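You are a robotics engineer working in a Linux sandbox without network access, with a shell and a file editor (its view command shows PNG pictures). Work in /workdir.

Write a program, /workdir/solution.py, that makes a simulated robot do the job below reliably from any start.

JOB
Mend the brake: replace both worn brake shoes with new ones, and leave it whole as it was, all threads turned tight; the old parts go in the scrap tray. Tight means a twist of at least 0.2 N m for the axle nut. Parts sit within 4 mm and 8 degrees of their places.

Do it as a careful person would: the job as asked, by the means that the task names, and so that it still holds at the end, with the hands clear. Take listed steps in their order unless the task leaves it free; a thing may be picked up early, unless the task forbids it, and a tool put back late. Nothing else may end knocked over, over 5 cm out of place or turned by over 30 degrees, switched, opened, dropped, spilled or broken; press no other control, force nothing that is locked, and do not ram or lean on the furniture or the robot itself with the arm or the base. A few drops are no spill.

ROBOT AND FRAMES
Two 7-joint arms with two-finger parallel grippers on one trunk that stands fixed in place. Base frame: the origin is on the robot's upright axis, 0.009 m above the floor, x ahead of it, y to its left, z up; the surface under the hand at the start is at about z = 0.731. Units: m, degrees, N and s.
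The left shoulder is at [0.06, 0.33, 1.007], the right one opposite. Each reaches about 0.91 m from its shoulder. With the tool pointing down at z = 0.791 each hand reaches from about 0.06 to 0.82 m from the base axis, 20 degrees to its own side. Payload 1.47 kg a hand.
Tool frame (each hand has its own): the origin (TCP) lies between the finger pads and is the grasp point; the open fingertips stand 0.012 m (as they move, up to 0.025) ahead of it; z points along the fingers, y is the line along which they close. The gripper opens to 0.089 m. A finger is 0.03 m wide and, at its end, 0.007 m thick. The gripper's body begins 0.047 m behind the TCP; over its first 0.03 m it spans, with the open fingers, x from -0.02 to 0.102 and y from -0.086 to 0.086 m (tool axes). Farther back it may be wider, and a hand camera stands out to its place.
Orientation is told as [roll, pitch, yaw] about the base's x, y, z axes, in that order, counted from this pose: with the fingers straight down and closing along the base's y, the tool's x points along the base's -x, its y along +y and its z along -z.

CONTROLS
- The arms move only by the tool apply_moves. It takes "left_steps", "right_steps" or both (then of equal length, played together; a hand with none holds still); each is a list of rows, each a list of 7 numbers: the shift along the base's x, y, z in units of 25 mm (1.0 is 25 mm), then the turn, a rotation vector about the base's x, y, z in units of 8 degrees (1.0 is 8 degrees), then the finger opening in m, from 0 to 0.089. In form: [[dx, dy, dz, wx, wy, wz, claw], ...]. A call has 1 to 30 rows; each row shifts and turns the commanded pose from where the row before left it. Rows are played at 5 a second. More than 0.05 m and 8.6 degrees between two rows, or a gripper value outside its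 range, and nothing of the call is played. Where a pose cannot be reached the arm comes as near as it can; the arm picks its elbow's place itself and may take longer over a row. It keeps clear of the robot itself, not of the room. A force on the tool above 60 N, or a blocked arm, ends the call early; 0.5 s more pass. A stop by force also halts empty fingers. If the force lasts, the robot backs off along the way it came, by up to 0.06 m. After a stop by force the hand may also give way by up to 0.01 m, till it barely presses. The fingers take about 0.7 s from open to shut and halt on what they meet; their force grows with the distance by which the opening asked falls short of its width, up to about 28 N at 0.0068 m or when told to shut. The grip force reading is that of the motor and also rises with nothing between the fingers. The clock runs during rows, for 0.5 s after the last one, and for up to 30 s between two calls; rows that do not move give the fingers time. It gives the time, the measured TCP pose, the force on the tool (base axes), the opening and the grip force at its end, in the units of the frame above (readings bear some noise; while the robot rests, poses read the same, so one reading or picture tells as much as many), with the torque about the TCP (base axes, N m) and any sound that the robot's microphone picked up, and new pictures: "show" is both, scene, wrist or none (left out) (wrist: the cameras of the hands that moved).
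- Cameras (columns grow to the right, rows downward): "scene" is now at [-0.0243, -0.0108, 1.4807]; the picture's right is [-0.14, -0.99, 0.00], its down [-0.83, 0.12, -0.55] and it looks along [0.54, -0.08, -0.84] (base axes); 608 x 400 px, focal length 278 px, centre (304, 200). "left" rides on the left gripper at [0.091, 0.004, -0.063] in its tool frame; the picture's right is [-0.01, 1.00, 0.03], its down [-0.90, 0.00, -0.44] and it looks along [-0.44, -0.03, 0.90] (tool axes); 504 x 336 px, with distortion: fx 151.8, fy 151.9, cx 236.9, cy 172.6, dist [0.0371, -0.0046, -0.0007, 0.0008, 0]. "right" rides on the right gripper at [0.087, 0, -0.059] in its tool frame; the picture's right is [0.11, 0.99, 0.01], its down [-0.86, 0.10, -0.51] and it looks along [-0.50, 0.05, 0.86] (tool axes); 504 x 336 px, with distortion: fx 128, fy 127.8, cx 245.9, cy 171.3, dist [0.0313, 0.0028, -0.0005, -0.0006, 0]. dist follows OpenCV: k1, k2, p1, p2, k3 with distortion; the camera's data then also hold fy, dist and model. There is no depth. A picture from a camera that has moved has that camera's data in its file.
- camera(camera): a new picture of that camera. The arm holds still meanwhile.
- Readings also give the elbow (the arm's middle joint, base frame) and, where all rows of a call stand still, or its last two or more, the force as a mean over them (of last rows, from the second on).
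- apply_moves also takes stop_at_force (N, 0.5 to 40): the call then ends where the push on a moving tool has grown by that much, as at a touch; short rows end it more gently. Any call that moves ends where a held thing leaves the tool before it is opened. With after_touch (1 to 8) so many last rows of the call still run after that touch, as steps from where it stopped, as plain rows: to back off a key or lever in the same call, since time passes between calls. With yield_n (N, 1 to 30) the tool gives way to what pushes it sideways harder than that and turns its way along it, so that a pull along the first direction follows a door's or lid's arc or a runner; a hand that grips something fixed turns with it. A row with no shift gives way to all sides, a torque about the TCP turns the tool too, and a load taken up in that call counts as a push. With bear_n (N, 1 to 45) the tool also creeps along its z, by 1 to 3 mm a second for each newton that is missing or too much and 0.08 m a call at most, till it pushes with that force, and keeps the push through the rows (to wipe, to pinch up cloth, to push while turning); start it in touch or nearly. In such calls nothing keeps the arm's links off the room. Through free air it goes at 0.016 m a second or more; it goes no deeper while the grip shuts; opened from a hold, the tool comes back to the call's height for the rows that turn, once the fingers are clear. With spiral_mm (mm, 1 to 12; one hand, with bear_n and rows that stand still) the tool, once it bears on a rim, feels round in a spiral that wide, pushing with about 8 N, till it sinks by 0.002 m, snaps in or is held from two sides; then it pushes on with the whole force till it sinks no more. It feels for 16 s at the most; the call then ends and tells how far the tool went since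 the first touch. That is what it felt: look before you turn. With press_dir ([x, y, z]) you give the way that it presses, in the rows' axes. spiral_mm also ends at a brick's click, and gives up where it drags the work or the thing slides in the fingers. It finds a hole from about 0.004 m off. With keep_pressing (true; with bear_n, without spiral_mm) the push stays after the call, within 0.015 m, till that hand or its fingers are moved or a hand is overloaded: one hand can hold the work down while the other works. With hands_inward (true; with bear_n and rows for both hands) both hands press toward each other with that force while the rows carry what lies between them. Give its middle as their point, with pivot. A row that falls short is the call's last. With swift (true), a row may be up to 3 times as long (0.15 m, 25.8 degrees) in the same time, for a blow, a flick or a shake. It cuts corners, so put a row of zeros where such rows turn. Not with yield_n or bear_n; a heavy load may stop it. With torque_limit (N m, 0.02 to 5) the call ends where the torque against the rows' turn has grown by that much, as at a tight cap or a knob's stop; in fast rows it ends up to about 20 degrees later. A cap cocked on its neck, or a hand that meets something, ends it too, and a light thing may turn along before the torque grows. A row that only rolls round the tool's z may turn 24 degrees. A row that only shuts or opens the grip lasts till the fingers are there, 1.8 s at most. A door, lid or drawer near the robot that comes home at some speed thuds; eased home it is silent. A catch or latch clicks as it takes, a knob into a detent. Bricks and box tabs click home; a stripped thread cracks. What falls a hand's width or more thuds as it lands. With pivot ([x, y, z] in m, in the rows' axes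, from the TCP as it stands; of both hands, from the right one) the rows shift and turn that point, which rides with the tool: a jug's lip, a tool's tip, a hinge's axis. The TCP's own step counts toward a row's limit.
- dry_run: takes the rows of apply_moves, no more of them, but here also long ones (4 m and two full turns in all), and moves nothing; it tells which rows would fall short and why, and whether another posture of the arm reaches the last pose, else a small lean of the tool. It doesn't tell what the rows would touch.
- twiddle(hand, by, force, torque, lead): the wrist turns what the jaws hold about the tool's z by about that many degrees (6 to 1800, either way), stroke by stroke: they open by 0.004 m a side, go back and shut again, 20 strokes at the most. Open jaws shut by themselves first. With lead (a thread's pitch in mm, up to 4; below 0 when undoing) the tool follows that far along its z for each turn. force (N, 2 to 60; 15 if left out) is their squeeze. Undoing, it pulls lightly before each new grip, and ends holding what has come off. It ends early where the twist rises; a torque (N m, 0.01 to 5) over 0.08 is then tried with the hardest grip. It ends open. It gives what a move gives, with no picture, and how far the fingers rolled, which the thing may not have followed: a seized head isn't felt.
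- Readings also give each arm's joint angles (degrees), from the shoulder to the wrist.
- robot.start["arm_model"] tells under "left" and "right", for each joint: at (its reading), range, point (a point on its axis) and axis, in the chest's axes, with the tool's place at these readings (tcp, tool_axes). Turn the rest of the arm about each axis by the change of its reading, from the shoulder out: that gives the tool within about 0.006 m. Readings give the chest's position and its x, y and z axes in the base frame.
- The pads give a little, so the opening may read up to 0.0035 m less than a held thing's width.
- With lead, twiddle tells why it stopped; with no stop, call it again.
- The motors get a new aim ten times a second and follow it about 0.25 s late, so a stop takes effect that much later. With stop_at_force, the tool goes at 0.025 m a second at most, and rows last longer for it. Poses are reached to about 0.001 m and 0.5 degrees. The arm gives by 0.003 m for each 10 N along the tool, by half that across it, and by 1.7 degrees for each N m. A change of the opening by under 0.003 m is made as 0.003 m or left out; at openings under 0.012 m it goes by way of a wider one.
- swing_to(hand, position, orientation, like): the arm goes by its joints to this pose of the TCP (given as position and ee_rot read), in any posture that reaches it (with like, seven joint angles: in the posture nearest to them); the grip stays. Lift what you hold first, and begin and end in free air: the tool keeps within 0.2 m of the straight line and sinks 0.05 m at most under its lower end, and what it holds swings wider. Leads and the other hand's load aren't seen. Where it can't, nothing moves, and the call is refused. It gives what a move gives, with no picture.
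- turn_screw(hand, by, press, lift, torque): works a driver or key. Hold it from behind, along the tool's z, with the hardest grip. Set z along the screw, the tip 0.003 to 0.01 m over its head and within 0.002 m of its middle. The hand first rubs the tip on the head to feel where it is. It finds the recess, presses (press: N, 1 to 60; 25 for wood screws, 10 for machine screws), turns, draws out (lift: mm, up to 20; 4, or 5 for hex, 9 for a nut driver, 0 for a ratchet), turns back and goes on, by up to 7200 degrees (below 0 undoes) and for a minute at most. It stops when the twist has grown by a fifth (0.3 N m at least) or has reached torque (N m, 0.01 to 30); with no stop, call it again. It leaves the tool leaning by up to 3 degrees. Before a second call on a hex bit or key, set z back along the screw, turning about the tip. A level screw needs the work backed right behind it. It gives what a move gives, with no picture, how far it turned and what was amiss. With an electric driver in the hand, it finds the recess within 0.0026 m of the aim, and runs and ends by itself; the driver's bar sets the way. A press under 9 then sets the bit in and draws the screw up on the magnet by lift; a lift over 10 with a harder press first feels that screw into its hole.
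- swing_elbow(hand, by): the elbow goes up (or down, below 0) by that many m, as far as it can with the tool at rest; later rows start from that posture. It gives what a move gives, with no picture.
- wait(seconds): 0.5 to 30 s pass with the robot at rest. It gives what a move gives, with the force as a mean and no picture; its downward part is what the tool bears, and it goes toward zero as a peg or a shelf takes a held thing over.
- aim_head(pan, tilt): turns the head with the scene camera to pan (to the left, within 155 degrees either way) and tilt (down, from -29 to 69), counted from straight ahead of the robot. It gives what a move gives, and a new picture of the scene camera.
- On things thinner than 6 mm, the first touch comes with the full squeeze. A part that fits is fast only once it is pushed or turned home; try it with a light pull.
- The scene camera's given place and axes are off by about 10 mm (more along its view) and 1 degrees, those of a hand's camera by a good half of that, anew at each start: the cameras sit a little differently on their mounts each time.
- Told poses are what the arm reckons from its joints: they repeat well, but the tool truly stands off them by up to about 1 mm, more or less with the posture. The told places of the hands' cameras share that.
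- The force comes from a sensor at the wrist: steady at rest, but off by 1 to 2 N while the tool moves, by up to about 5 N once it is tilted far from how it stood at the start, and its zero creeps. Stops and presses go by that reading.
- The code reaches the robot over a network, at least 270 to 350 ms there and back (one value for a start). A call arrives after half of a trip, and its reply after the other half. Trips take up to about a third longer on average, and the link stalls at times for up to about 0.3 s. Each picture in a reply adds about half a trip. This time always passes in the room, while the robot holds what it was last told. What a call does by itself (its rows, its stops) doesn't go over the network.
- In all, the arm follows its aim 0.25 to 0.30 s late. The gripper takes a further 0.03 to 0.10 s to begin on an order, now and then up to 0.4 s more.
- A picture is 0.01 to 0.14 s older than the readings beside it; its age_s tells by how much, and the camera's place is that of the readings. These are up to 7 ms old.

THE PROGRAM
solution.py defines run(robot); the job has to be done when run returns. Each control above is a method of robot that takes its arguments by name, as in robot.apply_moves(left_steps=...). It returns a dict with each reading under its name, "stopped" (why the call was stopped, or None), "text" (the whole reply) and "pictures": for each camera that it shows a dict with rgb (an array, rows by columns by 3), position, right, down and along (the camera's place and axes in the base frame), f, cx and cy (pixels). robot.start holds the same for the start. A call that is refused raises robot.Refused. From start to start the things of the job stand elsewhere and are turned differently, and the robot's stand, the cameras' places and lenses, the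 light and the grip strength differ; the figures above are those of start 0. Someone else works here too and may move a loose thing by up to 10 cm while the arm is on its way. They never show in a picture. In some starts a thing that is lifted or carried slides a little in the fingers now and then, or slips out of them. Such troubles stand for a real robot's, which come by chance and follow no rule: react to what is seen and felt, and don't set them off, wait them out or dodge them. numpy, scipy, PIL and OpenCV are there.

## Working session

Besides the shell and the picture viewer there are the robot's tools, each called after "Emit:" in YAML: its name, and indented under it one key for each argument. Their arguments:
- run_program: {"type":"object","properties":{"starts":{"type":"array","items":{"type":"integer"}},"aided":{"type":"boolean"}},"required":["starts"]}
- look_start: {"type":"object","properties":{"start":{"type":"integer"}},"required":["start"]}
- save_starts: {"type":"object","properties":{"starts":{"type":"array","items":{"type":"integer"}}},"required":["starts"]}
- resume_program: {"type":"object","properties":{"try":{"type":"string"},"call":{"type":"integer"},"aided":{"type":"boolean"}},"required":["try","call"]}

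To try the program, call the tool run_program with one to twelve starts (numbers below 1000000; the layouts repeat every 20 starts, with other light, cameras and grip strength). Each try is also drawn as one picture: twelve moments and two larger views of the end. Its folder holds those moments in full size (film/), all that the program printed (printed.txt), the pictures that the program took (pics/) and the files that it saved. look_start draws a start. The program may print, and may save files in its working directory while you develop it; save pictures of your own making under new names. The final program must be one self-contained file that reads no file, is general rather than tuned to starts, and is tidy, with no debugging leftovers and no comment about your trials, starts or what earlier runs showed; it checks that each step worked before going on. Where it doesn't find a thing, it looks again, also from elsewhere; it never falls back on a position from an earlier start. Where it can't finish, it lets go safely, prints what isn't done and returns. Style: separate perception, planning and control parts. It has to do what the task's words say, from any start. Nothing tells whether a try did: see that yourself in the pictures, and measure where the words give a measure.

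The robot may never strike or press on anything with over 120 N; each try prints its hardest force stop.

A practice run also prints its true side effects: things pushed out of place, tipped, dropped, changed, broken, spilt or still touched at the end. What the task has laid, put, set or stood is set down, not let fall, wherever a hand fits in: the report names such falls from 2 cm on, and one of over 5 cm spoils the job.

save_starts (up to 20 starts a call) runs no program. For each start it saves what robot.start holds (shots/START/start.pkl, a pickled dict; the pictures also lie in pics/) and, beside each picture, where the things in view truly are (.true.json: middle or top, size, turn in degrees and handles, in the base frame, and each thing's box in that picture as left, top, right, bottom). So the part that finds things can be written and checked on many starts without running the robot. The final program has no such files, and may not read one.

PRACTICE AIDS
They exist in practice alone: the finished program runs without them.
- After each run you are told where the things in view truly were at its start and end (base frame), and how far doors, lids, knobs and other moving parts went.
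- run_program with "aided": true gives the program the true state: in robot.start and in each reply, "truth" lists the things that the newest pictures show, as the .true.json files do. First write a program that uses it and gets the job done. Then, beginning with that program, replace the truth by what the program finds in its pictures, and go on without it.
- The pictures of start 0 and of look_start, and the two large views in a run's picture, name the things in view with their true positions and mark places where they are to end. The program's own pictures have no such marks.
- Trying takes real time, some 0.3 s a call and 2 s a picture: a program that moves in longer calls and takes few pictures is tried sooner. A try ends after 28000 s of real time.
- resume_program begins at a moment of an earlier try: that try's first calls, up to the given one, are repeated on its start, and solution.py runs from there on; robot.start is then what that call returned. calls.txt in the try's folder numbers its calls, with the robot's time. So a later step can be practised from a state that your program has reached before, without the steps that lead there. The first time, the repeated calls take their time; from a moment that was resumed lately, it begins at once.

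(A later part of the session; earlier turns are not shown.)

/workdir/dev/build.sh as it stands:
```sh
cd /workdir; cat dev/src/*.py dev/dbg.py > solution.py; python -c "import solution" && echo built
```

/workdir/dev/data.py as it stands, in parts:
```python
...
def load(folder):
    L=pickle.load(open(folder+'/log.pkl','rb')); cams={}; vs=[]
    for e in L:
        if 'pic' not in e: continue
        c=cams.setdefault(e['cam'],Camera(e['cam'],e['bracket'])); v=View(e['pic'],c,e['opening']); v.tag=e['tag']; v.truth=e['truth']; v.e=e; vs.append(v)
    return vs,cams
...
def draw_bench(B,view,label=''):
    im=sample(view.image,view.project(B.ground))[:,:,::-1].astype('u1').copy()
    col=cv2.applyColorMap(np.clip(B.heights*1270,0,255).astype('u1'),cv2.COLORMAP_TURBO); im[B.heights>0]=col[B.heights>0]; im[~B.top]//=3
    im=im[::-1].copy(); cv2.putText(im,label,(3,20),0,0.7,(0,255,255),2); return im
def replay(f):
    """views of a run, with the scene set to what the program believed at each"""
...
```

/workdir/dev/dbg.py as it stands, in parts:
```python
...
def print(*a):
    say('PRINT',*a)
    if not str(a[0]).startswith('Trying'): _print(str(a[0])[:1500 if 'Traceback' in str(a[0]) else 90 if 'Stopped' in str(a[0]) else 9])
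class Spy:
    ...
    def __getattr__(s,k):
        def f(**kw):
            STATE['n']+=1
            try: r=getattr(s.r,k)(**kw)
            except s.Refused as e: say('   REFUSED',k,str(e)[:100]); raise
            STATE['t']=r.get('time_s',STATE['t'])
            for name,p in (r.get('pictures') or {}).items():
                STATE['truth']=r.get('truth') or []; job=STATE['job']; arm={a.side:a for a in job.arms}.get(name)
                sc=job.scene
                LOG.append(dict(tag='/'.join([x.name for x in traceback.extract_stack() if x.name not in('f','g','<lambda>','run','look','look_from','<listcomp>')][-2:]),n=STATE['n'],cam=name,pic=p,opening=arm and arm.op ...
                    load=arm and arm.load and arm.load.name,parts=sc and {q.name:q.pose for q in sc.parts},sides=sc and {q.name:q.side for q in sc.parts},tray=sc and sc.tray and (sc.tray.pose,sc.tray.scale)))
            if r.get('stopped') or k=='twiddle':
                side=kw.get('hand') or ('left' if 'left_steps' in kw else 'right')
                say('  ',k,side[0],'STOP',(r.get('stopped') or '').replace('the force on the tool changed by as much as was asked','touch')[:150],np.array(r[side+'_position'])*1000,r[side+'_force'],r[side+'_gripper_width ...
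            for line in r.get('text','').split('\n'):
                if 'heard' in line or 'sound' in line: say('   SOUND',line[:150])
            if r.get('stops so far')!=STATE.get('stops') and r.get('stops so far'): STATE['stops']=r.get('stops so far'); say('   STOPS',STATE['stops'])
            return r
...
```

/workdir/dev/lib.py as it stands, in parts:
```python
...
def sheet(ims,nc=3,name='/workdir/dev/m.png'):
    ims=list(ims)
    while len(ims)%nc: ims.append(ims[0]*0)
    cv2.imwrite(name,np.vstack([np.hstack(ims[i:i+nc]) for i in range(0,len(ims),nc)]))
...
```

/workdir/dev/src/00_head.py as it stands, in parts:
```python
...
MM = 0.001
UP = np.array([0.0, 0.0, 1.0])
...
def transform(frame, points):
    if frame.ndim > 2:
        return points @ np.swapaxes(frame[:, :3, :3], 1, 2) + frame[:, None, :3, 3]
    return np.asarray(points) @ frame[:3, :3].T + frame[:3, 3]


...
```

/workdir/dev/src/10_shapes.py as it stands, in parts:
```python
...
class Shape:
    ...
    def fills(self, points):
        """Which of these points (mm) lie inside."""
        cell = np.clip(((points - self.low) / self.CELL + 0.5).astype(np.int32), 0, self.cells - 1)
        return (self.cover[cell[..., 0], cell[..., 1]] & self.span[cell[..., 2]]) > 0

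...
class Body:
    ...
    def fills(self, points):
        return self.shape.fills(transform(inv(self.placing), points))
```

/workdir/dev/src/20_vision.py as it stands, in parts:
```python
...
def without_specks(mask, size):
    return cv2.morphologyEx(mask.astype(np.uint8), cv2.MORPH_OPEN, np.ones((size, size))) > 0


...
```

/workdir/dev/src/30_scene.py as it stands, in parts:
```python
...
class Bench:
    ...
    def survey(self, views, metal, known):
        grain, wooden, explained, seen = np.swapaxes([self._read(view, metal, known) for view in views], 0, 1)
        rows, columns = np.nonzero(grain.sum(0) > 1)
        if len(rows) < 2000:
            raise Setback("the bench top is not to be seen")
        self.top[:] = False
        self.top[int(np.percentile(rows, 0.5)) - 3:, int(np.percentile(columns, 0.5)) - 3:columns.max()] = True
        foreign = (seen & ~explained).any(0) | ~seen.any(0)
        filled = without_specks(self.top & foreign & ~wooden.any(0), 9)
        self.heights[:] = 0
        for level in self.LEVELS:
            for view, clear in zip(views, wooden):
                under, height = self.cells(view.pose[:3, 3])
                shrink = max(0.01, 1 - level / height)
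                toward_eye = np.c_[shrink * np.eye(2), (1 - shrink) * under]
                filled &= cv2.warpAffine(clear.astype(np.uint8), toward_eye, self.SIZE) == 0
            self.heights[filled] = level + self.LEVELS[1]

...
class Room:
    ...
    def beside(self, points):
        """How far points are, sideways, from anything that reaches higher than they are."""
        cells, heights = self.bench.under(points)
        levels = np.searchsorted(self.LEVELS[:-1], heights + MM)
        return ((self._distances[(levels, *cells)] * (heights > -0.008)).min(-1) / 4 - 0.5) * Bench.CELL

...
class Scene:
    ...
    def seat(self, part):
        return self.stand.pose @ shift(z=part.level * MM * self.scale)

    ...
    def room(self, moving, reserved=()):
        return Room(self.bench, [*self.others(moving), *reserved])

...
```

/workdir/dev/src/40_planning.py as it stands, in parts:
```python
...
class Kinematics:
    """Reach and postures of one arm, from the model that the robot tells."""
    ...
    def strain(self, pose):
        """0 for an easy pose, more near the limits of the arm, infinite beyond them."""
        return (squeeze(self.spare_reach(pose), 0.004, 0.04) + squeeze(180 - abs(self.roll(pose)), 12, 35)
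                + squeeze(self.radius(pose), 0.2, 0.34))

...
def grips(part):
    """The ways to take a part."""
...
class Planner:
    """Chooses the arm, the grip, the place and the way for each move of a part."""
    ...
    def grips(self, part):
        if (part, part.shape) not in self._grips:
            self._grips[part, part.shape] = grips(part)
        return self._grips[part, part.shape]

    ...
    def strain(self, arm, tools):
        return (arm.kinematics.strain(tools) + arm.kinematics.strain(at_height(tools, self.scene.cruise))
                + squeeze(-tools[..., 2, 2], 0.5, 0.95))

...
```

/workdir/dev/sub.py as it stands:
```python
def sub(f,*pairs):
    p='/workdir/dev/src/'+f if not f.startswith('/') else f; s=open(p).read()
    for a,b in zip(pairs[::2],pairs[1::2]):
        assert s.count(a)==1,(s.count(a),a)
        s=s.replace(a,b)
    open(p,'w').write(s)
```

```bash
cd /workdir/runs && grep -v "STOP touch" 025_start6/trace.txt | cut -c1-230
```

```text
[45 129s]    apply_moves r STOP stopped in row 8 (right hand): touch; the commanded pose now lies on the row's line, as far along as the tool got [379.9 185.5 774.5] [0.0, -0.5, 0.4] 0.0179 
[46 131s]    apply_moves r STOP stopped in row 3 (right hand): touch; the commanded pose now lies on the row's line, as far along as the tool got [380.  185.9 774.5] [-0.2, -0.6, 0.8] 0.0179 
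[55 155s]    apply_moves l STOP stopped in row 9 (left hand): touch; the commanded pose now lies on the row's line, as far along as the tool got [570.9  38.9 774.6] [0.2, 0.5, 0.5] 0.0179 
[56 157s]    apply_moves l STOP stopped in row 4 (left hand): touch; the commanded pose now lies on the row's line, as far along as the tool got [571.1  39.  774.6] [-0.1, 0.6, 0.7] 0.0179 
[56 157s] survey [499.1 147.6 749.8] scale 0.966 trims [-1.  -1.1] 13 (46.6s)
[56 157s] parking == drum right cost 1.9  [330.6 175.9 809. ] (0.3s)
[56 157s] parking == axle nut left cost 0.2  [551.5  35.5 777.5] (0.7s)
[60 163s] missing  [('tray', 0.48), ('new le', 0.58)] (0.2s)
[60 163s] confirm axle nut True ag [0.5] moved [-0.3 -0.1  0. ] [-0.  -0.  -0.2] err [0.6 0.4 0.2] yaw -23/37.0 tilt 0/0 (0.0s)
[62 165s] confirm axle nut True ag [0.48] moved [-0.2 -0.3 -0. ] [-0.  -0.   1.6] err [0.4 0.2 0.2] yaw -22/37.0 tilt 0/0 (0.1s)
[66 222s]    twiddle l STOP  [498.5 147.2 881.8] [0.6, 0.5, 0.1] 0.0283 ([-0.4, 0.7, -52.1], [-0.06, 0.1, 0.01])
[68 282s]    twiddle l STOP  [498.4 147.5 884.8] [0.2, 0.3, -0.8] 0.0283 ([-0.5, 0.0, -52.1], [-0.04, 0.03, -0.01])
[70 301s]    twiddle l STOP it has come off its thread and is still held [498.1 147.2 890.9] [0.8, 0.4, -0.7] 0.0179 ([0.1, 0.1, -52.2], [-0.06, 0.12, 0.0])
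[75 317s] follow axle nut None ag [0.62, 0.62] moved [ 0.3  0.3 -0. ] [0.1 0.1 0.1] err [-0.3  0.7 -0.5] yaw -23/37.0 tilt 0/0 (0.5s)
[78 323s]    apply_moves l STOP stopped in row 8 (left hand): touch; the commanded pose now lies on the row's line, as far along as the tool got [551.4  35.2 777.3] [0.1, 0.3, 0.5] 0.0179 
[79 325s]    apply_moves l STOP stopped in row 4 (left hand): touch; the commanded pose now lies on the row's line, as far along as the tool got [551.4  34.8 777.3] [0.5, 0.2, 0.3] 0.0179 
[82 328s] confirm axle nut True ag [0.65] moved [ 0.5 -0.9 -0. ] [-0.   0.  -0.7] err [ 1.  -0.4  0.1] yaw -24/37.0 tilt 0/0 (0.1s)
[82 328s] parking == drum right cost 1.9  [330.6 175.9 809. ] (0.3s)
[82 328s] parking == washer right cost 0.3  [403.7 -95.1 775.8] (0.6s)
[90 343s] missing  [('tray', 0.58), ('axle n', 0.36)] (0.2s)
[90 343s] confirm washer True ag [0.48] moved [-0.2 -0.5 -0. ] [ 0. -0.  0.] err [0.9 0.  0.3] yaw -79/-79.0 tilt 0/0 (0.1s)
[92 347s] confirm washer True ag [0.45] moved [-0.2 -0.1 -0. ] [ 0. -0.  0.] err [ 0.7 -0.   0.3] yaw -79/-79.0 tilt 0/0 (0.1s)
[99 366s] follow washer None ag [0.48, 0.49] moved [ 0.  -0.6 -0.3] [0.9 0.3 0. ] err [ 0.6 -1.  -0.4] yaw -79/-79.0 tilt 1/0 (0.4s)
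[102 372s]    apply_moves r STOP stopped in row 8 (right hand): touch; the commanded pose now lies on the row's line, as far along as the tool got [403.9 -93.2 775. ] [0.0, -0.8, 0.4] 0.0304 
[103 374s]    apply_moves r STOP stopped in row 3 (right hand): touch; the commanded pose now lies on the row's line, as far along as the tool got [403.9 -93.2 775. ] [-0.4, -0.4, 0.6] 0.0304 
[106 377s] confirm washer True ag [0.47] moved [ 0.9  1.4 -0. ] [0.  0.  0.1] err [ 0.6 -0.7  0.1] yaw -79/-79.0 tilt 0/0 (0.1s)
[106 377s] parking == drum right cost 1.8  [330.6 175.9 809. ] (0.3s)
[111 387s] missing  [('tray', 0.59), ('axle n', 0.49), ('new le', 0.57)] (0.3s)
[111 387s] confirm drum True ag [0.54] moved [-0.  -0.3 -0.1] [0.  0.  0.6] err [ 1.1  0.3 -0.5] yaw -78/-79.0 tilt 0/0 (0.2s)
[113 391s] confirm drum True ag [0.53] moved [ 0.  -0.1 -0. ] [ 0.   0.  -0.3] err [ 1.1  0.3 -0.6] yaw -79/-79.0 tilt 0/0 (0.2s)
[120 410s] follow drum None ag [0.5, 0.5] moved [ 0.1 -0.3  1. ] [-0.2 -0.1 -1.2] err [0.4 0.1 0.2] yaw -80/-79.0 tilt 0/0 (1.2s)
[123 418s]    apply_moves r STOP stopped in row 9 (right hand): touch; the commanded pose now lies on the row's line, as far along as the tool got [330.6 177.3 807.1] [-0.4, -0.5, -2.8] 0.0421 
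[124 420s]    apply_moves r STOP stopped in row 4 (right hand): touch; the commanded pose now lies on the row's line, as far along as the tool got [330.9 176.5 807. ] [0.3, 0.0, -2.9] 0.0421 
[127 423s] confirm drum True ag [0.56] moved [ 0.8  0.3 -0.1] [ 0.   0.  -0.5] err [ 0.4  0.3 -0.2] yaw -80/-78.0 tilt 0/0 (0.2s)
[127 423s] parking == return spring left cost 1.9  [556.7  29.5 776.6] (0.5s)
[134 439s] missing  [('tray', 0.55), ('axle n', 0.51), ('drum', 0.53), ('new ri', 0.51), ('new le', 0.46)] (0.5s)
[134 439s] confirm return spring True ag [0.61] moved [-0.6  0.2 -0.1] [ 0.  -0.  -0.1] err [1.1 1.  0.5] yaw -79/-79.0 tilt 0/0 (0.1s)
[136 444s] confirm return spring True ag [0.58] moved [-0.  -0.1 -0.3] [ 0.  -0.   0.1] err [1.  0.9 0.2] yaw -79/-79.0 tilt 0/0 (0.1s)
[143 465s] follow return spring None ag [0.66, 0.67] moved [-0.1  0.7 -0.2] [ 0. -0.  0.] err [ 0.1  0.7 -0.3] yaw -139/-138.0 tilt 6/6 (0.8s)
[146 473s]    apply_moves l STOP stopped in row 10 (left hand): touch; the commanded pose now lies on the row's line, as far along as the tool got [556.9  28.2 776.7] [0.5, 0.6, -0.3] 0.0564 
[147 475s]    apply_moves l STOP stopped in row 3 (left hand): touch; the commanded pose now lies on the row's line, as far along as the tool got [557.   28.1 776.7] [0.3, 0.8, -0.2] 0.0564 
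[150 478s] confirm return spring True ag [0.67] moved [-0.1 -0.4 -0.2] [ 0.  -0.   0.3] err [ 0.9  0.5 -0.5] yaw -139/-138.0 tilt 6/7 (0.1s)
[150 478s] scrapping == worn left shoe left cost 1.2  [460.7 322.3 798.5] (0.6s)
[155 488s] missing  [('tray', 0.51), ('axle n', 0.43), ('return', 0.49), ('new ri', 0.51), ('new le', 0.5)] (0.4s)
[155 488s] confirm worn left shoe True ag [0.52] moved [-0.4  0.6  0. ] [-0.   0.  -0.2] err [2.  0.3 1.2] yaw -79/101.0 tilt 0/180 (0.1s)
[157 493s] confirm worn left shoe True ag [0.59] moved [-0.3 -0.1 -0. ] [-0.   0.  -0.1] err [1.7 0.3 1.2] yaw -79/101.0 tilt 0/180 (0.1s)
[164 510s] follow worn left shoe None ag [0.54, 0.56] moved [-0.5  0.   0.5] [-2.2 -1.4 -3.2] err [ 1.9  1.4 -1.7] yaw -97/85.0 tilt 3/178 (0.9s)
[167 517s]    apply_moves l STOP stopped in row 8 (left hand): touch; the commanded pose now lies on the row's line, as far along as the tool got [461.3 321.4 797.6] [-0.4, -0.6, 1.2] 0.0068 
[168 518s]    apply_moves l STOP stopped in row 3 (left hand): touch; the commanded pose now lies on the row's line, as far along as the tool got [461.2 321.3 797.5] [-0.4, -0.9, 1.6] 0.0068 
[171 522s] confirm worn left shoe True ag [0.51] moved [ 0.1  0.8 -0. ] [-0.   0.  -0.8] err [1.4 1.5 0.3] yaw -95/87.0 tilt 0/180 (0.1s)
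[171 522s] scrapping == worn right shoe left cost 1.5  [475.2 370.5 798.5] (0.6s)
[174 528s] missing  [('tray', 0.52), ('axle n', 0.34), ('return', 0.48), ('worn l', 0.58), ('new ri', 0.53)] (0.4s)
[174 528s] confirm worn right shoe True ag [0.44] moved [ 0.6  0.5 -0. ] [0.  0.  1.4] err [1.4 1.9 1.2] yaw -78/-79.0 tilt 0/0 (0.1s)
[176 533s] confirm worn right shoe True ag [0.45] moved [-0.4 -0.4 -0. ] [-0.   0.  -0.8] err [0.9 1.5 1.2] yaw -78/-79.0 tilt 0/0 (0.1s)
[184 555s] follow worn right shoe None ag [0.35, 0.49] moved [-2.5  0.3  1.4] [8.1 3.3 5. ] err [0.8 0.4 1.2] yaw -89/-90.0 tilt 9/0 (1.0s)
[187 563s]    apply_moves l STOP stopped in row 8 (left hand): touch; the commanded pose now lies on the row's line, as far along as the tool got [474.  374.2 800. ] [0.1, -1.0, 1.8] 0.0065 
[188 565s]    apply_moves l STOP stopped in row 3 (left hand): touch; the commanded pose now lies on the row's line, as far along as the tool got [474.4 374.3 800.2] [0.5, -0.7, 0.7] 0.0065 
[191 568s] confirm worn right shoe True ag [0.48] moved [-0.8 -0.  -0. ] [-0.   0.   2.2] err [1.  0.2 0.3] yaw -92/-93.0 tilt 0/0 (0.2s)
[191 568s] fitting == new right shoe right cost 0.4  [526.3  84.6 823.5] (0.3s)
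[197 581s] missing  [('axle n', 0.41), ('washer', 0.54), ('return', 0.5), ('new le', 0.57)] (0.3s)
[197 581s] confirm new right shoe True ag [0.54] moved [-0.2 -0.4  0. ] [-0.   0.  -0.2] err [0.5 1.9 0.5] yaw 26/25.0 tilt 0/0 (0.1s)
[199 587s] confirm new right shoe True ag [0.65] moved [-0.6 -0.1 -0.1] [-0.   0.  -0.1] err [-0.2  1.8  0.4] yaw 25/25.0 tilt 0/0 (0.1s)
[208 607s] follow new right shoe None ag [0.62, 0.63] moved [ 0.1 -1.   0.2] [ 0.6  0.9 -0.4] err [ 1.7  0.3 -0. ] yaw -62/-63.0 tilt 1/0 (1.0s)
[208 607s] sight_stand [-0.5 -0.8 -0.1] (0.1s)
[210 615s]    apply_moves r STOP stopped in row 20 (right hand): touch; the commanded pose now lies on the row's line, as far along as the tool got [525.8  86.2 821.9] [-0.5, -0.3, 0.9] 0.0083 
[211 617s]    apply_moves r STOP stopped in row 3 (right hand): touch; the commanded pose now lies on the row's line, as far along as the tool got [525.5  85.4 821.9] [-0.2, 0.1, 0.8] 0.0083 
[214 620s] confirm new right shoe True ag [0.64] moved [ 0.6  0.5 -0. ] [ 0.  0. -0.] err [2.7 0.5 1. ] yaw -62/-63.0 tilt 0/0 (0.1s)
[219 636s]    apply_moves r STOP stopped in row 22 (right hand): touch; the commanded pose now lies on the row's line, as far along as the tool got [519.3  77.9 812.5] [0.3, -1.1, 0.1] 0.0 
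[220 638s]    apply_moves r STOP stopped in row 6 (right hand): touch; the commanded pose now lies on the row's line, as far along as the tool got [518.8  77.7 812.5] [0.6, -1.0, 0.8] 0.0 
[222 640s] confirm new right shoe True ag [0.58] moved [ 1.6  0.7 -0.1] [ 0.  -0.   0.5] err [ 2.2 -0.8  1. ] yaw -78/-79.0 tilt 0/0 (0.1s)
[222 640s] fitting == new left shoe left cost 0.4  [488.4 215.4 823.3] (0.3s)
[230 653s] missing  [('axle n', 0.44), ('washer', 0.54), ('drum', 0.54), ('return', 0.57)] (0.3s)
[230 653s] confirm new left shoe True ag [0.55] moved [-0.2 -0.5  0. ] [ 0.  -0.   0.1] err [-0.6 -1.2  0. ] yaw 110/-70.0 tilt 0/180 (0.1s)
[232 659s] confirm new left shoe True ag [0.62] moved [ 0.1 -0.1 -0. ] [ 0.1 -0.  -0.1] err [-0.5 -1.3 -0. ] yaw 110/-70.0 tilt 0/180 (0.1s)
[240 682s] follow new left shoe None ag [0.45, 0.6] moved [-1.2  1.3 -2.5] [-0.5  1.5  1.2] err [ 0.9  1.1 -0.2] yaw -95/86.0 tilt 2/179 (1.2s)
[240 682s] sight_stand [-1.2  0.6 -0.1] (0.1s)
[242 690s]    apply_moves l STOP stopped in row 20 (left hand): touch; the commanded pose now lies on the row's line, as far along as the tool got [489.4 215.8 824.8] [0.1, 0.7, -0.1] 0.0083 
[243 691s]    apply_moves l STOP stopped in row 3 (left hand): touch; the commanded pose now lies on the row's line, as far along as the tool got [489.4 215.8 824.8] [0.3, 0.8, -0.4] 0.0083 
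[246 694s] confirm new left shoe True ag [0.6] moved [ 1.3  0.4 -0.1] [-0.   0.   0.2] err [1.2 1.1 1. ] yaw -96/85.0 tilt 0/180 (0.2s)
[251 711s]    apply_moves l STOP stopped in row 22 (left hand): touch; the commanded pose now lies on the row's line, as far along as the tool got [490.7 219.5 811.7] [0.4, 1.6, -0.6] 0.0 
[252 712s]    apply_moves l STOP stopped in row 5 (left hand): touch; the commanded pose now lies on the row's line, as far along as the tool got [490.5 219.5 811.6] [0.5, 1.7, -0.3] 0.0 
[254 715s] confirm new left shoe True ag [0.61] moved [ 1.1 -0.1 -0.1] [-0.  -0.   0.2] err [1.2 1.4 1. ] yaw -79/101.0 tilt 0/180 (0.2s)
[254 715s] fitting == return spring left cost 0.3  [497.9 148.1 821.1] (0.3s)
[258 721s] missing  [('axle n', 0.67), ('washer', 0.56)] (0.1s)
[258 721s] confirm return spring True ag [0.52] moved [0.1 0.1 0. ] [-0.  0. -0.] err [ 1.   0.7 -0.4] yaw -139/-138.0 tilt 7/7 (0.0s)
[260 728s] confirm return spring True ag [0.68] moved [-0.5 -0.3 -0.1] [-0.  0.  0.] err [ 0.5  0.4 -0.6] yaw -139/-138.0 tilt 6/7 (0.1s)
[269 752s] follow return spring None ag [0.55, 0.55] moved [-0.7  0.2  0.8] [-0.1  0.1 -0.3] err [ 0.7  0.3 -0.2] yaw -79/-79.0 tilt 0/0 (1.0s)
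[269 752s] sight_stand [-1.1  0.1 -0.1] (0.1s)
[271 758s]    apply_moves l STOP stopped in row 12 (left hand): touch; the commanded pose now lies on the row's line, as far along as the tool got [499.1 146.8 818.8] [0.2, 1.3, -0.4] 0.0564 
[272 760s]    apply_moves l STOP stopped in row 3 (left hand): touch; the commanded pose now lies on the row's line, as far along as the tool got [498.6 146.9 818.8] [0.0, 1.1, -0.1] 0.0564 
[275 763s] confirm return spring True ag [0.53] moved [ 0.5 -0.7 -0.2] [ 0.  -0.   0.5] err [1.1 0.1 0.3] yaw -79/-79.0 tilt 0/0 (0.2s)
[275 763s] fitting == drum right cost 0.0  [498.  147.7 842.6] (0.3s)
[282 780s] missing  [('tray', 0.51), ('axle n', 0.6), ('worn l', 0.48)] (0.3s)
[282 780s] confirm drum True ag [0.5] moved [-0.1 -0.2 -0. ] [0.  0.  2.1] err [ 0.4  0.1 -0.2] yaw -77/-78.0 tilt 0/0 (0.1s)
[284 785s] confirm drum True ag [0.55] moved [ 0.1  0.  -0.2] [ 0.   0.  -1.8] err [ 0.4  0.1 -0.4] yaw -79/-78.0 tilt 0/0 (0.2s)
[289 796s]    apply_moves r STOP stopped in row 6 (right hand): the held thing left the tool; the commanded pose is now the measured one [362.6 174.3 879.8] [0.1, -0.2, 0.2] 0.0 
[289 796s] SETBACK the drum slipped out of the fingers
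[289 796s] PRINT Trying again: the drum slipped out of the fingers.
[305 825s] locate drum True ag [0.56, 0.56] moved [-21.6   3.6 -71. ] [ -0.1   0.2 -93.3] err [-0.  -0.  -0.3] yaw -172/-82.0 tilt 0/0 (16.8s)
[305 825s] fitting == drum right cost 0.0  [498.  147.7 842.6] (0.2s)
[310 857s] missing  [('tray', 0.55), ('axle n', 0.59), ('worn l', 0.48)] (0.3s)
[310 857s] confirm drum True ag [0.5] moved [ 0.9 -0.2  0. ] [0.  0.  1.2] err [ 0.8 -0.2 -0.3] yaw -171/-82.0 tilt 0/0 (0.1s)
[312 862s] confirm drum True ag [0.56] moved [-0.2 -0.2 -0. ] [-0.  -0.  -2.2] err [ 0.6 -0.4 -0.3] yaw -174/-82.0 tilt 0/0 (0.2s)
[321 884s] follow drum None ag [0.51, 0.51] moved [-0.4 -0.  -3.6] [ 0.5 -0.1  2. ] err [0.6 0.4 0. ] yaw -77/14.0 tilt 1/0 (1.4s)
[321 884s] sight_stand [ 0.3  0.2 -0. ] (0.1s)
[324 902s]    apply_moves r STOP stopped in row 30 (right hand): touch; the commanded pose now lies on the row's line, as far along as the tool got [499.9 147.8 846.5] [-3.3, -1.9, -2.5] 0.0421 
[325 904s]    apply_moves r STOP stopped in row 4 (right hand): touch; the commanded pose now lies on the row's line, as far along as the tool got [499.9 147.8 846.5] [-3.0, -1.4, -2.9] 0.0421 
[328 908s] confirm drum True ag [0.57] moved [ 0.3  0.3 -0. ] [ 0.1 -0.   0.9] err [ 0.7  1.1 -0.4] yaw -78/12.0 tilt 0/0 (0.2s)
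[328 908s] fitting == washer right cost 0.1  [499.4 147.8 869.9] (0.2s)
[333 916s] missing  [('axle n', 0.56)] (0.1s)
[333 916s] confirm washer True ag [0.49] moved [ 0.2  0.3 -0. ] [0.  0.  0.1] err [ 0.7 -0.3  0.1] yaw -79/-79.0 tilt 0/0 (0.0s)
[335 922s] confirm washer True ag [0.46] moved [-0.3 -0.3 -0. ] [0.  0.  0.1] err [ 0.4 -0.6  0.1] yaw -79/-79.0 tilt 0/0 (0.1s)
[344 944s] follow washer None ag [0.46, 0.47] moved [-0.1 -0.1  0.2] [-0.3  0.8  0. ] err [ 0.3 -0.  -1. ] yaw -79/-79.0 tilt 1/0 (0.6s)
[344 944s] sight_stand [-0.   0.3 -0. ] (0.1s)
[346 949s]    apply_moves r STOP stopped in row 9 (right hand): touch; the commanded pose now lies on the row's line, as far along as the tool got [498.2 147.5 886.3] [0.1, -0.3, -0.1] 0.0304 
[347 950s]    apply_moves r STOP stopped in row 3 (right hand): touch; the commanded pose now lies on the row's line, as far along as the tool got [498.3 147.5 886.5] [0.0, -0.5, 0.0] 0.0304 
[349 952s] follow washer None ag [0.47, 0.47] moved [ 0.1 -0.1  0. ] [0.1 0.5 0. ] err [ 0.  -0.6 -0. ] yaw -79/-79.0 tilt 1/1 (0.6s)
[349 952s] sight_stand [ 0.1  0.1 -0. ] (0.1s)
[351 956s]    apply_moves r STOP stopped in row 8 (right hand): touch; the commanded pose now lies on the row's line, as far along as the tool got [499.4 148.2 887.8] [0.0, -0.8, 0.6] 0.0304 
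[352 958s]    apply_moves r STOP stopped in row 4 (right hand): touch; the commanded pose now lies on the row's line, as far along as the tool got [499.5 148.1 887.8] [-0.1, -0.6, 0.7] 0.0304 
[355 963s]    apply_moves r STOP stopped in row 8 (right hand): touch; the commanded pose now lies on the row's line, as far along as the tool got [498.7 147.1 886.8] [-0.3, -0.4, 0.1] 0.0304 
[356 965s]    apply_moves r STOP stopped in row 3 (right hand): touch; the commanded pose now lies on the row's line, as far along as the tool got [498.9 147.3 887.1] [-0.4, -0.4, 0.2] 0.0304 
[359 970s]    apply_moves r STOP stopped in row 8 (right hand): touch; the commanded pose now lies on the row's line, as far along as the tool got [499.2 148.8 888.1] [-0.3, -0.5, 0.9] 0.0304 
[360 971s]    apply_moves r STOP stopped in row 4 (right hand): touch; the commanded pose now lies on the row's line, as far along as the tool got [499.3 149.  888.1] [-0.3, -0.4, 0.6] 0.0304 
[363 976s]    apply_moves r STOP stopped in row 8 (right hand): touch; the commanded pose now lies on the row's line, as far along as the tool got [498.2 147.5 886.3] [0.2, -0.7, -0.3] 0.0304 
[364 978s]    apply_moves r STOP stopped in row 3 (right hand): touch; the commanded pose now lies on the row's line, as far along as the tool got [497.9 147.7 886.6] [-0.2, -0.5, 0.0] 0.0304 
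[367 985s]    apply_moves r STOP stopped in row 20 (right hand): touch; the commanded pose now lies on the row's line, as far along as the tool got [498.9 146.5 869.4] [0.0, -0.6, 0.5] 0.0304 
[368 987s]    apply_moves r STOP stopped in row 4 (right hand): touch; the commanded pose now lies on the row's line, as far along as the tool got [498.2 146.7 869.4] [0.0, -0.3, 0.3] 0.0304 
[371 990s] confirm washer True ag [0.46] moved [-0.7 -0.7  0. ] [ 0.  -0.   0.1] err [ 0.5 -0.   0.3] yaw -79/-79.0 tilt 0/0 (0.1s)
[371 990s] fitting == axle nut left cost 0.1  [499.2 147.6 876.4] (0.3s)
[379 1004s] missing  [] (0.0s)
[379 1004s] confirm axle nut True ag [0.56] moved [-0.5  0.6  0. ] [-0.  -0.   0.2] err [0.5 0.2 0.1] yaw -23/37.0 tilt 0/0 (0.1s)
[381 1010s] confirm axle nut True ag [0.66] moved [ 0.3 -0.5 -0. ] [-0.   0.  -0.5] err [ 0.8 -0.3  0.1] yaw -24/37.0 tilt 0/0 (0.1s)
[390 1031s] follow axle nut None ag [0.43, 0.5] moved [-1.2  0.1  0.4] [0.1 0.1 0.5] err [-0.5  0.1 -0.3] yaw 41/101.0 tilt 0/0 (0.5s)
[390 1031s] sight_stand [-1.2  0.2 -0. ] (0.1s)
[392 1036s]    apply_moves l STOP stopped in row 8 (left hand): touch; the commanded pose now lies on the row's line, as far along as the tool got [499.3 147.1 888.1] [0.0, 2.0, -0.7] 0.0179 
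[393 1037s]    apply_moves l STOP stopped in row 3 (left hand): touch; the commanded pose now lies on the row's line, as far along as the tool got [499.5 146.9 888.5] [0.1, 1.8, -0.4] 0.0179 
[394 1067s]    twiddle l STOP  [497.7 147.5 887.2] [0.3, 0.9, -0.9] 0.0283 ([-0.4, 0.1, 10.3], [-0.15, 0.04, -0.01])
[396 1107s]    twiddle l STOP  [498.8 147.6 884.9] [0.5, 1.4, -0.7] 0.0283 ([-0.2, -0.1, 9.8], [-0.21, 0.06, -0.01])
[398 1146s]    twiddle l STOP  [498.3 147.5 882.6] [0.5, 1.0, -0.8] 0.0283 ([0.0, -0.1, 9.7], [-0.16, 0.08, -0.01])
[400 1186s]    twiddle l STOP  [498.5 147.4 880.3] [0.7, 1.3, -0.9] 0.0283 ([0.5, -0.1, 9.5], [-0.19, 0.09, 0.0])
[402 1250s]    twiddle l STOP  [497.9 147.7 878.9] [0.7, 1.4, -1.0] 0.0283 ([0.1, -0.5, 154.7], [-0.2, 0.1, -0.01])
[404 1290s]    twiddle l STOP the twist at the wrist rose to the torque asked for [498.3 147.6 878.1] [0.9, 1.0, -0.7] 0.0289 ([0.3, 0.1, 142.8], [-0.15, 0.13, -0.02])
[407 1293s] confirm axle nut True ag [0.43] moved [ 1.  -0.1 -0. ] [ 0.  -0.   2.5] err [1.  0.6 0. ] yaw -4/66.0 tilt 0/0 (0.1s)
[411 1299s] missing  [('tray', 0.52), ('worn r', 0.5), ('worn l', 0.5)] (0.3s)
[411 1299s] PRINT The brake has its new shoes and is closed tight; the worn shoes lie in the scrap tray.
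```

```bash
cd /workdir/runs && grep -h "GONE\|locate\|False\|SOUND\|STOPS\|REFUSED\|SETBACK\|survey" 025_start{1,2,4,9,13}/trace.txt | cut -c1-250; tail -12 025_start13/trace.txt | cut -c1-250
```

```text
[54 154s] survey [508.3 -27.  744.4] scale 1.005 trims [-0.5 -0.1] 13 (48.2s)
[52 149s] survey [432.8 -67.9 740.6] scale 0.982 trims [-0.8 -1. ] 13 (46.9s)
[216 688s] confirm new right shoe False ag [0.11] moved [0. 0. 0.] [0. 0. 0.] err [ 13.3 -29.3   0.4] yaw -145/-145.0 tilt 0/0 (0.1s)
[216 688s] SETBACK the new right shoe is not where it was
[230 708s] locate new right shoe True ag [0.56, 0.56] moved [-12.9  28.1  -0.2] [-0.   0.   0.7] err [ 0.3 -1.3  0.2] yaw -144/-145.0 tilt 0/0 (31.6s)
[56 156s] survey [575.8  42.9 740.9] scale 0.999 trims [-1.2 -0.6] 13 (47.6s)
[54 159s] survey [401.5  -1.  738. ] scale 0.955 trims [-1.5 -0.8] 13 (48.0s)
[56 157s] survey [537.9  -2.2 742.8] scale 0.936 trims [-0.7 -0.2] 13 (47.1s)
[251 733s] missing GONE ['axle nut'] [('axle n', 0.08), ('washer', 0.34), ('return', 0.47)] (0.2s)
[266 760s] locate axle nut True ag [0.5, 0.5] moved [99.1 11.5 -0.1] [ -0.    0.  109.9] err [ 0.8 -1.4 -0.1] yaw 71/-110.0 tilt 0/0 (6.5s)
[276 786s] locate axle nut True ag [0.45, 0.45] moved [-0.1  0.   0. ] [  0.    0.  118.5] err [ 0.7 -1.3 -0.1] yaw -170/-110.0 tilt 0/0 (6.4s)
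[282 803s] missing  [('axle n', 0.51), ('washer', 0.34), ('return', 0.48)] (0.2s)
[282 803s] confirm new left shoe True ag [0.5] moved [ 0.2  0.2 -0. ] [-0.   0.  -0.1] err [ 1.8  0.6 -0. ] yaw -107/74.0 tilt 0/180 (0.1s)
[284 809s] confirm new left shoe True ag [0.53] moved [-0.3 -0.1 -0.1] [-0.  -0.   0.3] err [ 1.5  0.5 -0.2] yaw -107/74.0 tilt 0/180 (0.1s)
[293 832s] follow new left shoe None ag [0.5, 0.5] moved [0.6 0.9 0.2] [-0.6  0.1 -0.6] err [ 1.2  0.6 -0.2] yaw -100/80.0 tilt 1/180 (1.1s)
[293 832s] sight_stand [-0.5  0.5 -0.1] (0.1s)
[295 840s]    apply_moves l STOP stopped in row 20 (left hand): touch; the commanded pose now lies on the row's line, as far along as the tool got [553.7  60.5 814.5] [-0.2, 0.9, 0.2] 0.0081 
[296 841s]    apply_moves l STOP stopped in row 3 (left hand): touch; the commanded pose now lies on the row's line, as far along as the tool got [553.4  60.4 814.7] [0.2, 1.2, 1.3] 0.0081 
[299 845s] confirm new left shoe True ag [0.57] moved [ 0.7 -0.5 -0.2] [-0.  -0.  -0.1] err [1.6 0.1 0.6] yaw -99/81.0 tilt 0/180 (0.1s)
[304 860s]    apply_moves l STOP stopped in row 21 (left hand): touch; the commanded pose now lies on the row's line, as far along as the tool got [535.   67.9 804.7] [0.0, 1.8, 0.1] 0.0 
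[305 862s]    apply_moves l STOP stopped in row 5 (left hand): touch; the commanded pose now lies on the row's line, as far along as the tool got [534.7  68.  804.7] [0.1, 1.6, 0.1] 0.0 
[307 864s] confirm new left shoe True ag [0.58] moved [ 1.3 -0.2 -0.1] [-0.  -0.   0.1] err [1.7 0.9 0.6] yaw -82/98.0 tilt 0/180 (0.1s)
[307 864s] PRINT Stopped: no hand has the reach and the room to move the return spring. Not done: fit the spring; fit the drum; fit the washer; fit and tighten the nut; see that both worn shoes lie in the tray.
```

```bash
cd /workdir/dev && cat >> data.py <<'E'

import types
def planner_of(sc):
    return Planner(sc,[types.SimpleNamespace(side=k,kinematics=Kinematics(sc.start,k),load=None,resting=False) for k in ('left','right')])
E
cat > v8.py <<'E'
from data import *
for S,v in replay('/workdir/runs/025_start13'): pass
P=planner_of(S); p=S.spring; room=S.room(p)
for a in P.arms:
    for g in P.grips(p)[:6]:
        print(a.side,g.fitting,[(P.strain(a,q[None]@g.tool),room.beside(transform(q[None],g.hand))) for q in (p.pose,S.seat(p))])
g=P.grips(p)[0]; pts=transform(S.seat(p),g.hand); b=room.beside(pts[:,None]); print(np.c_[transform(inv(S.frame),pts),b][b<0.002]*1000)
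E
python v8.py
```

```text
left True [(array([0.]), array([0.03])), (array([0.]), array([-0.]))]
left False [(array([0.]), array([0.02])), (array([0.]), array([0.]))]
left False [(array([0.]), array([0.03])), (array([0.]), array([-0.]))]
left True [(array([0.]), array([0.03])), (array([0.]), array([-0.]))]
left False [(array([0.03]), array([0.02])), (array([1.14]), array([0.]))]
left False [(array([0.]), array([0.05])), (array([0.]), array([-0.]))]
right True [(array([0.]), array([0.03])), (array([0.]), array([-0.]))]
right False [(array([0.]), array([0.02])), (array([0.]), array([0.]))]
right False [(array([0.]), array([0.03])), (array([0.]), array([-0.]))]
right True [(array([0.28]), array([0.03])), (array([0.27]), array([-0.]))]
right False [(array([0.]), array([0.02])), (array([0.]), array([0.]))]
right False [(array([inf]), array([0.05])), (array([inf]), array([-0.]))]
[[-61.53 -18.    77.95   1.25]
 [-61.53  -9.    77.95   1.25]
 [-61.53   0.    77.95   1.25]
 [-68.53 -18.    85.95  -1.25]
 [-68.53  -9.    85.95  -1.25]
 [-75.53  -9.    93.95  -1.25]
 [-75.53   0.    93.95   1.25]
 [-81.53  -9.    99.95  -1.25]
 [-81.53  -0.    99.95  -1.25]
 [-81.53   9.    99.95   1.88]]
```

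```bash
cd /workdir/dev && cat > v8.py <<'E'
from data import *
ims=[]
for f in sorted(glob.glob(sys.argv[1]))[:12]:
    for S,v in replay(f): pass
    vs,_=load(f); ims.append(draw_bench(S.bench,vs[0],f[-7:]))
sheet(ims,3)
E
python v8.py '/workdir/runs/025*'
```

```text
(no output)
```

View /workdir/dev/m.png

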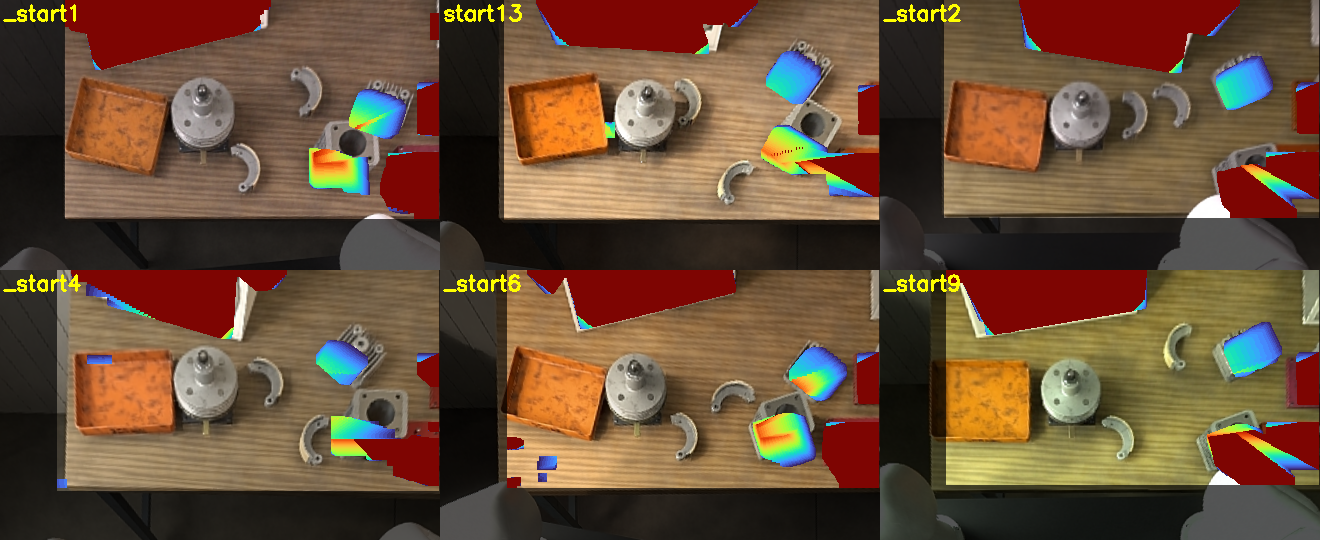

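```bash
cd /workdir/dev && python - <<'E'
from sub import sub
sub('30_scene.py','''        filled = without_specks(self.top & foreign & ~wooden.any(0), 9)
''','''        foreign &= norm(self.ground - self.frame[:3, 3], axis=2) > 0.115
        foreign &= ~np.any([body.fills(self.ground + 2 * MM * UP) for body in known], 0)
        filled = without_specks(self.top & foreign & ~wooden.any(0), 9)
''')
sub('/workdir/dev/dbg.py',""".replace('the force on the tool changed by as much as was asked','touch')[:150]""",""".replace('the force on the tool changed by as much as was asked','touch').split('; the commanded')[0].split('hand): ')[-1][:150]""")
E
bash build.sh; cd ../runs; for s in 1 2 4 9; do echo $s; sed -n '/fitting == new right/,$p' 025_start$s/trace.txt | awk '/fitting/{if(n)print name,n; name=$5" "$6; n=0} /touch/{n++} END{print name,n}' | tr '\n' ';'; echo; done
```

```text
built
1
new right 5;new left 4;return spring 2;washer right 3;axle nut 2;
2
new right 2;new right 4;new left 4;return spring 2;drum left 2;washer left 2;axle nut 2;
4
new right 4;new left 2;new left 4;return spring 3;washer left 2;axle nut 2;
9
new right 4;new left 4;return spring 4;drum left 2;washer left 2;axle nut 2;
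```

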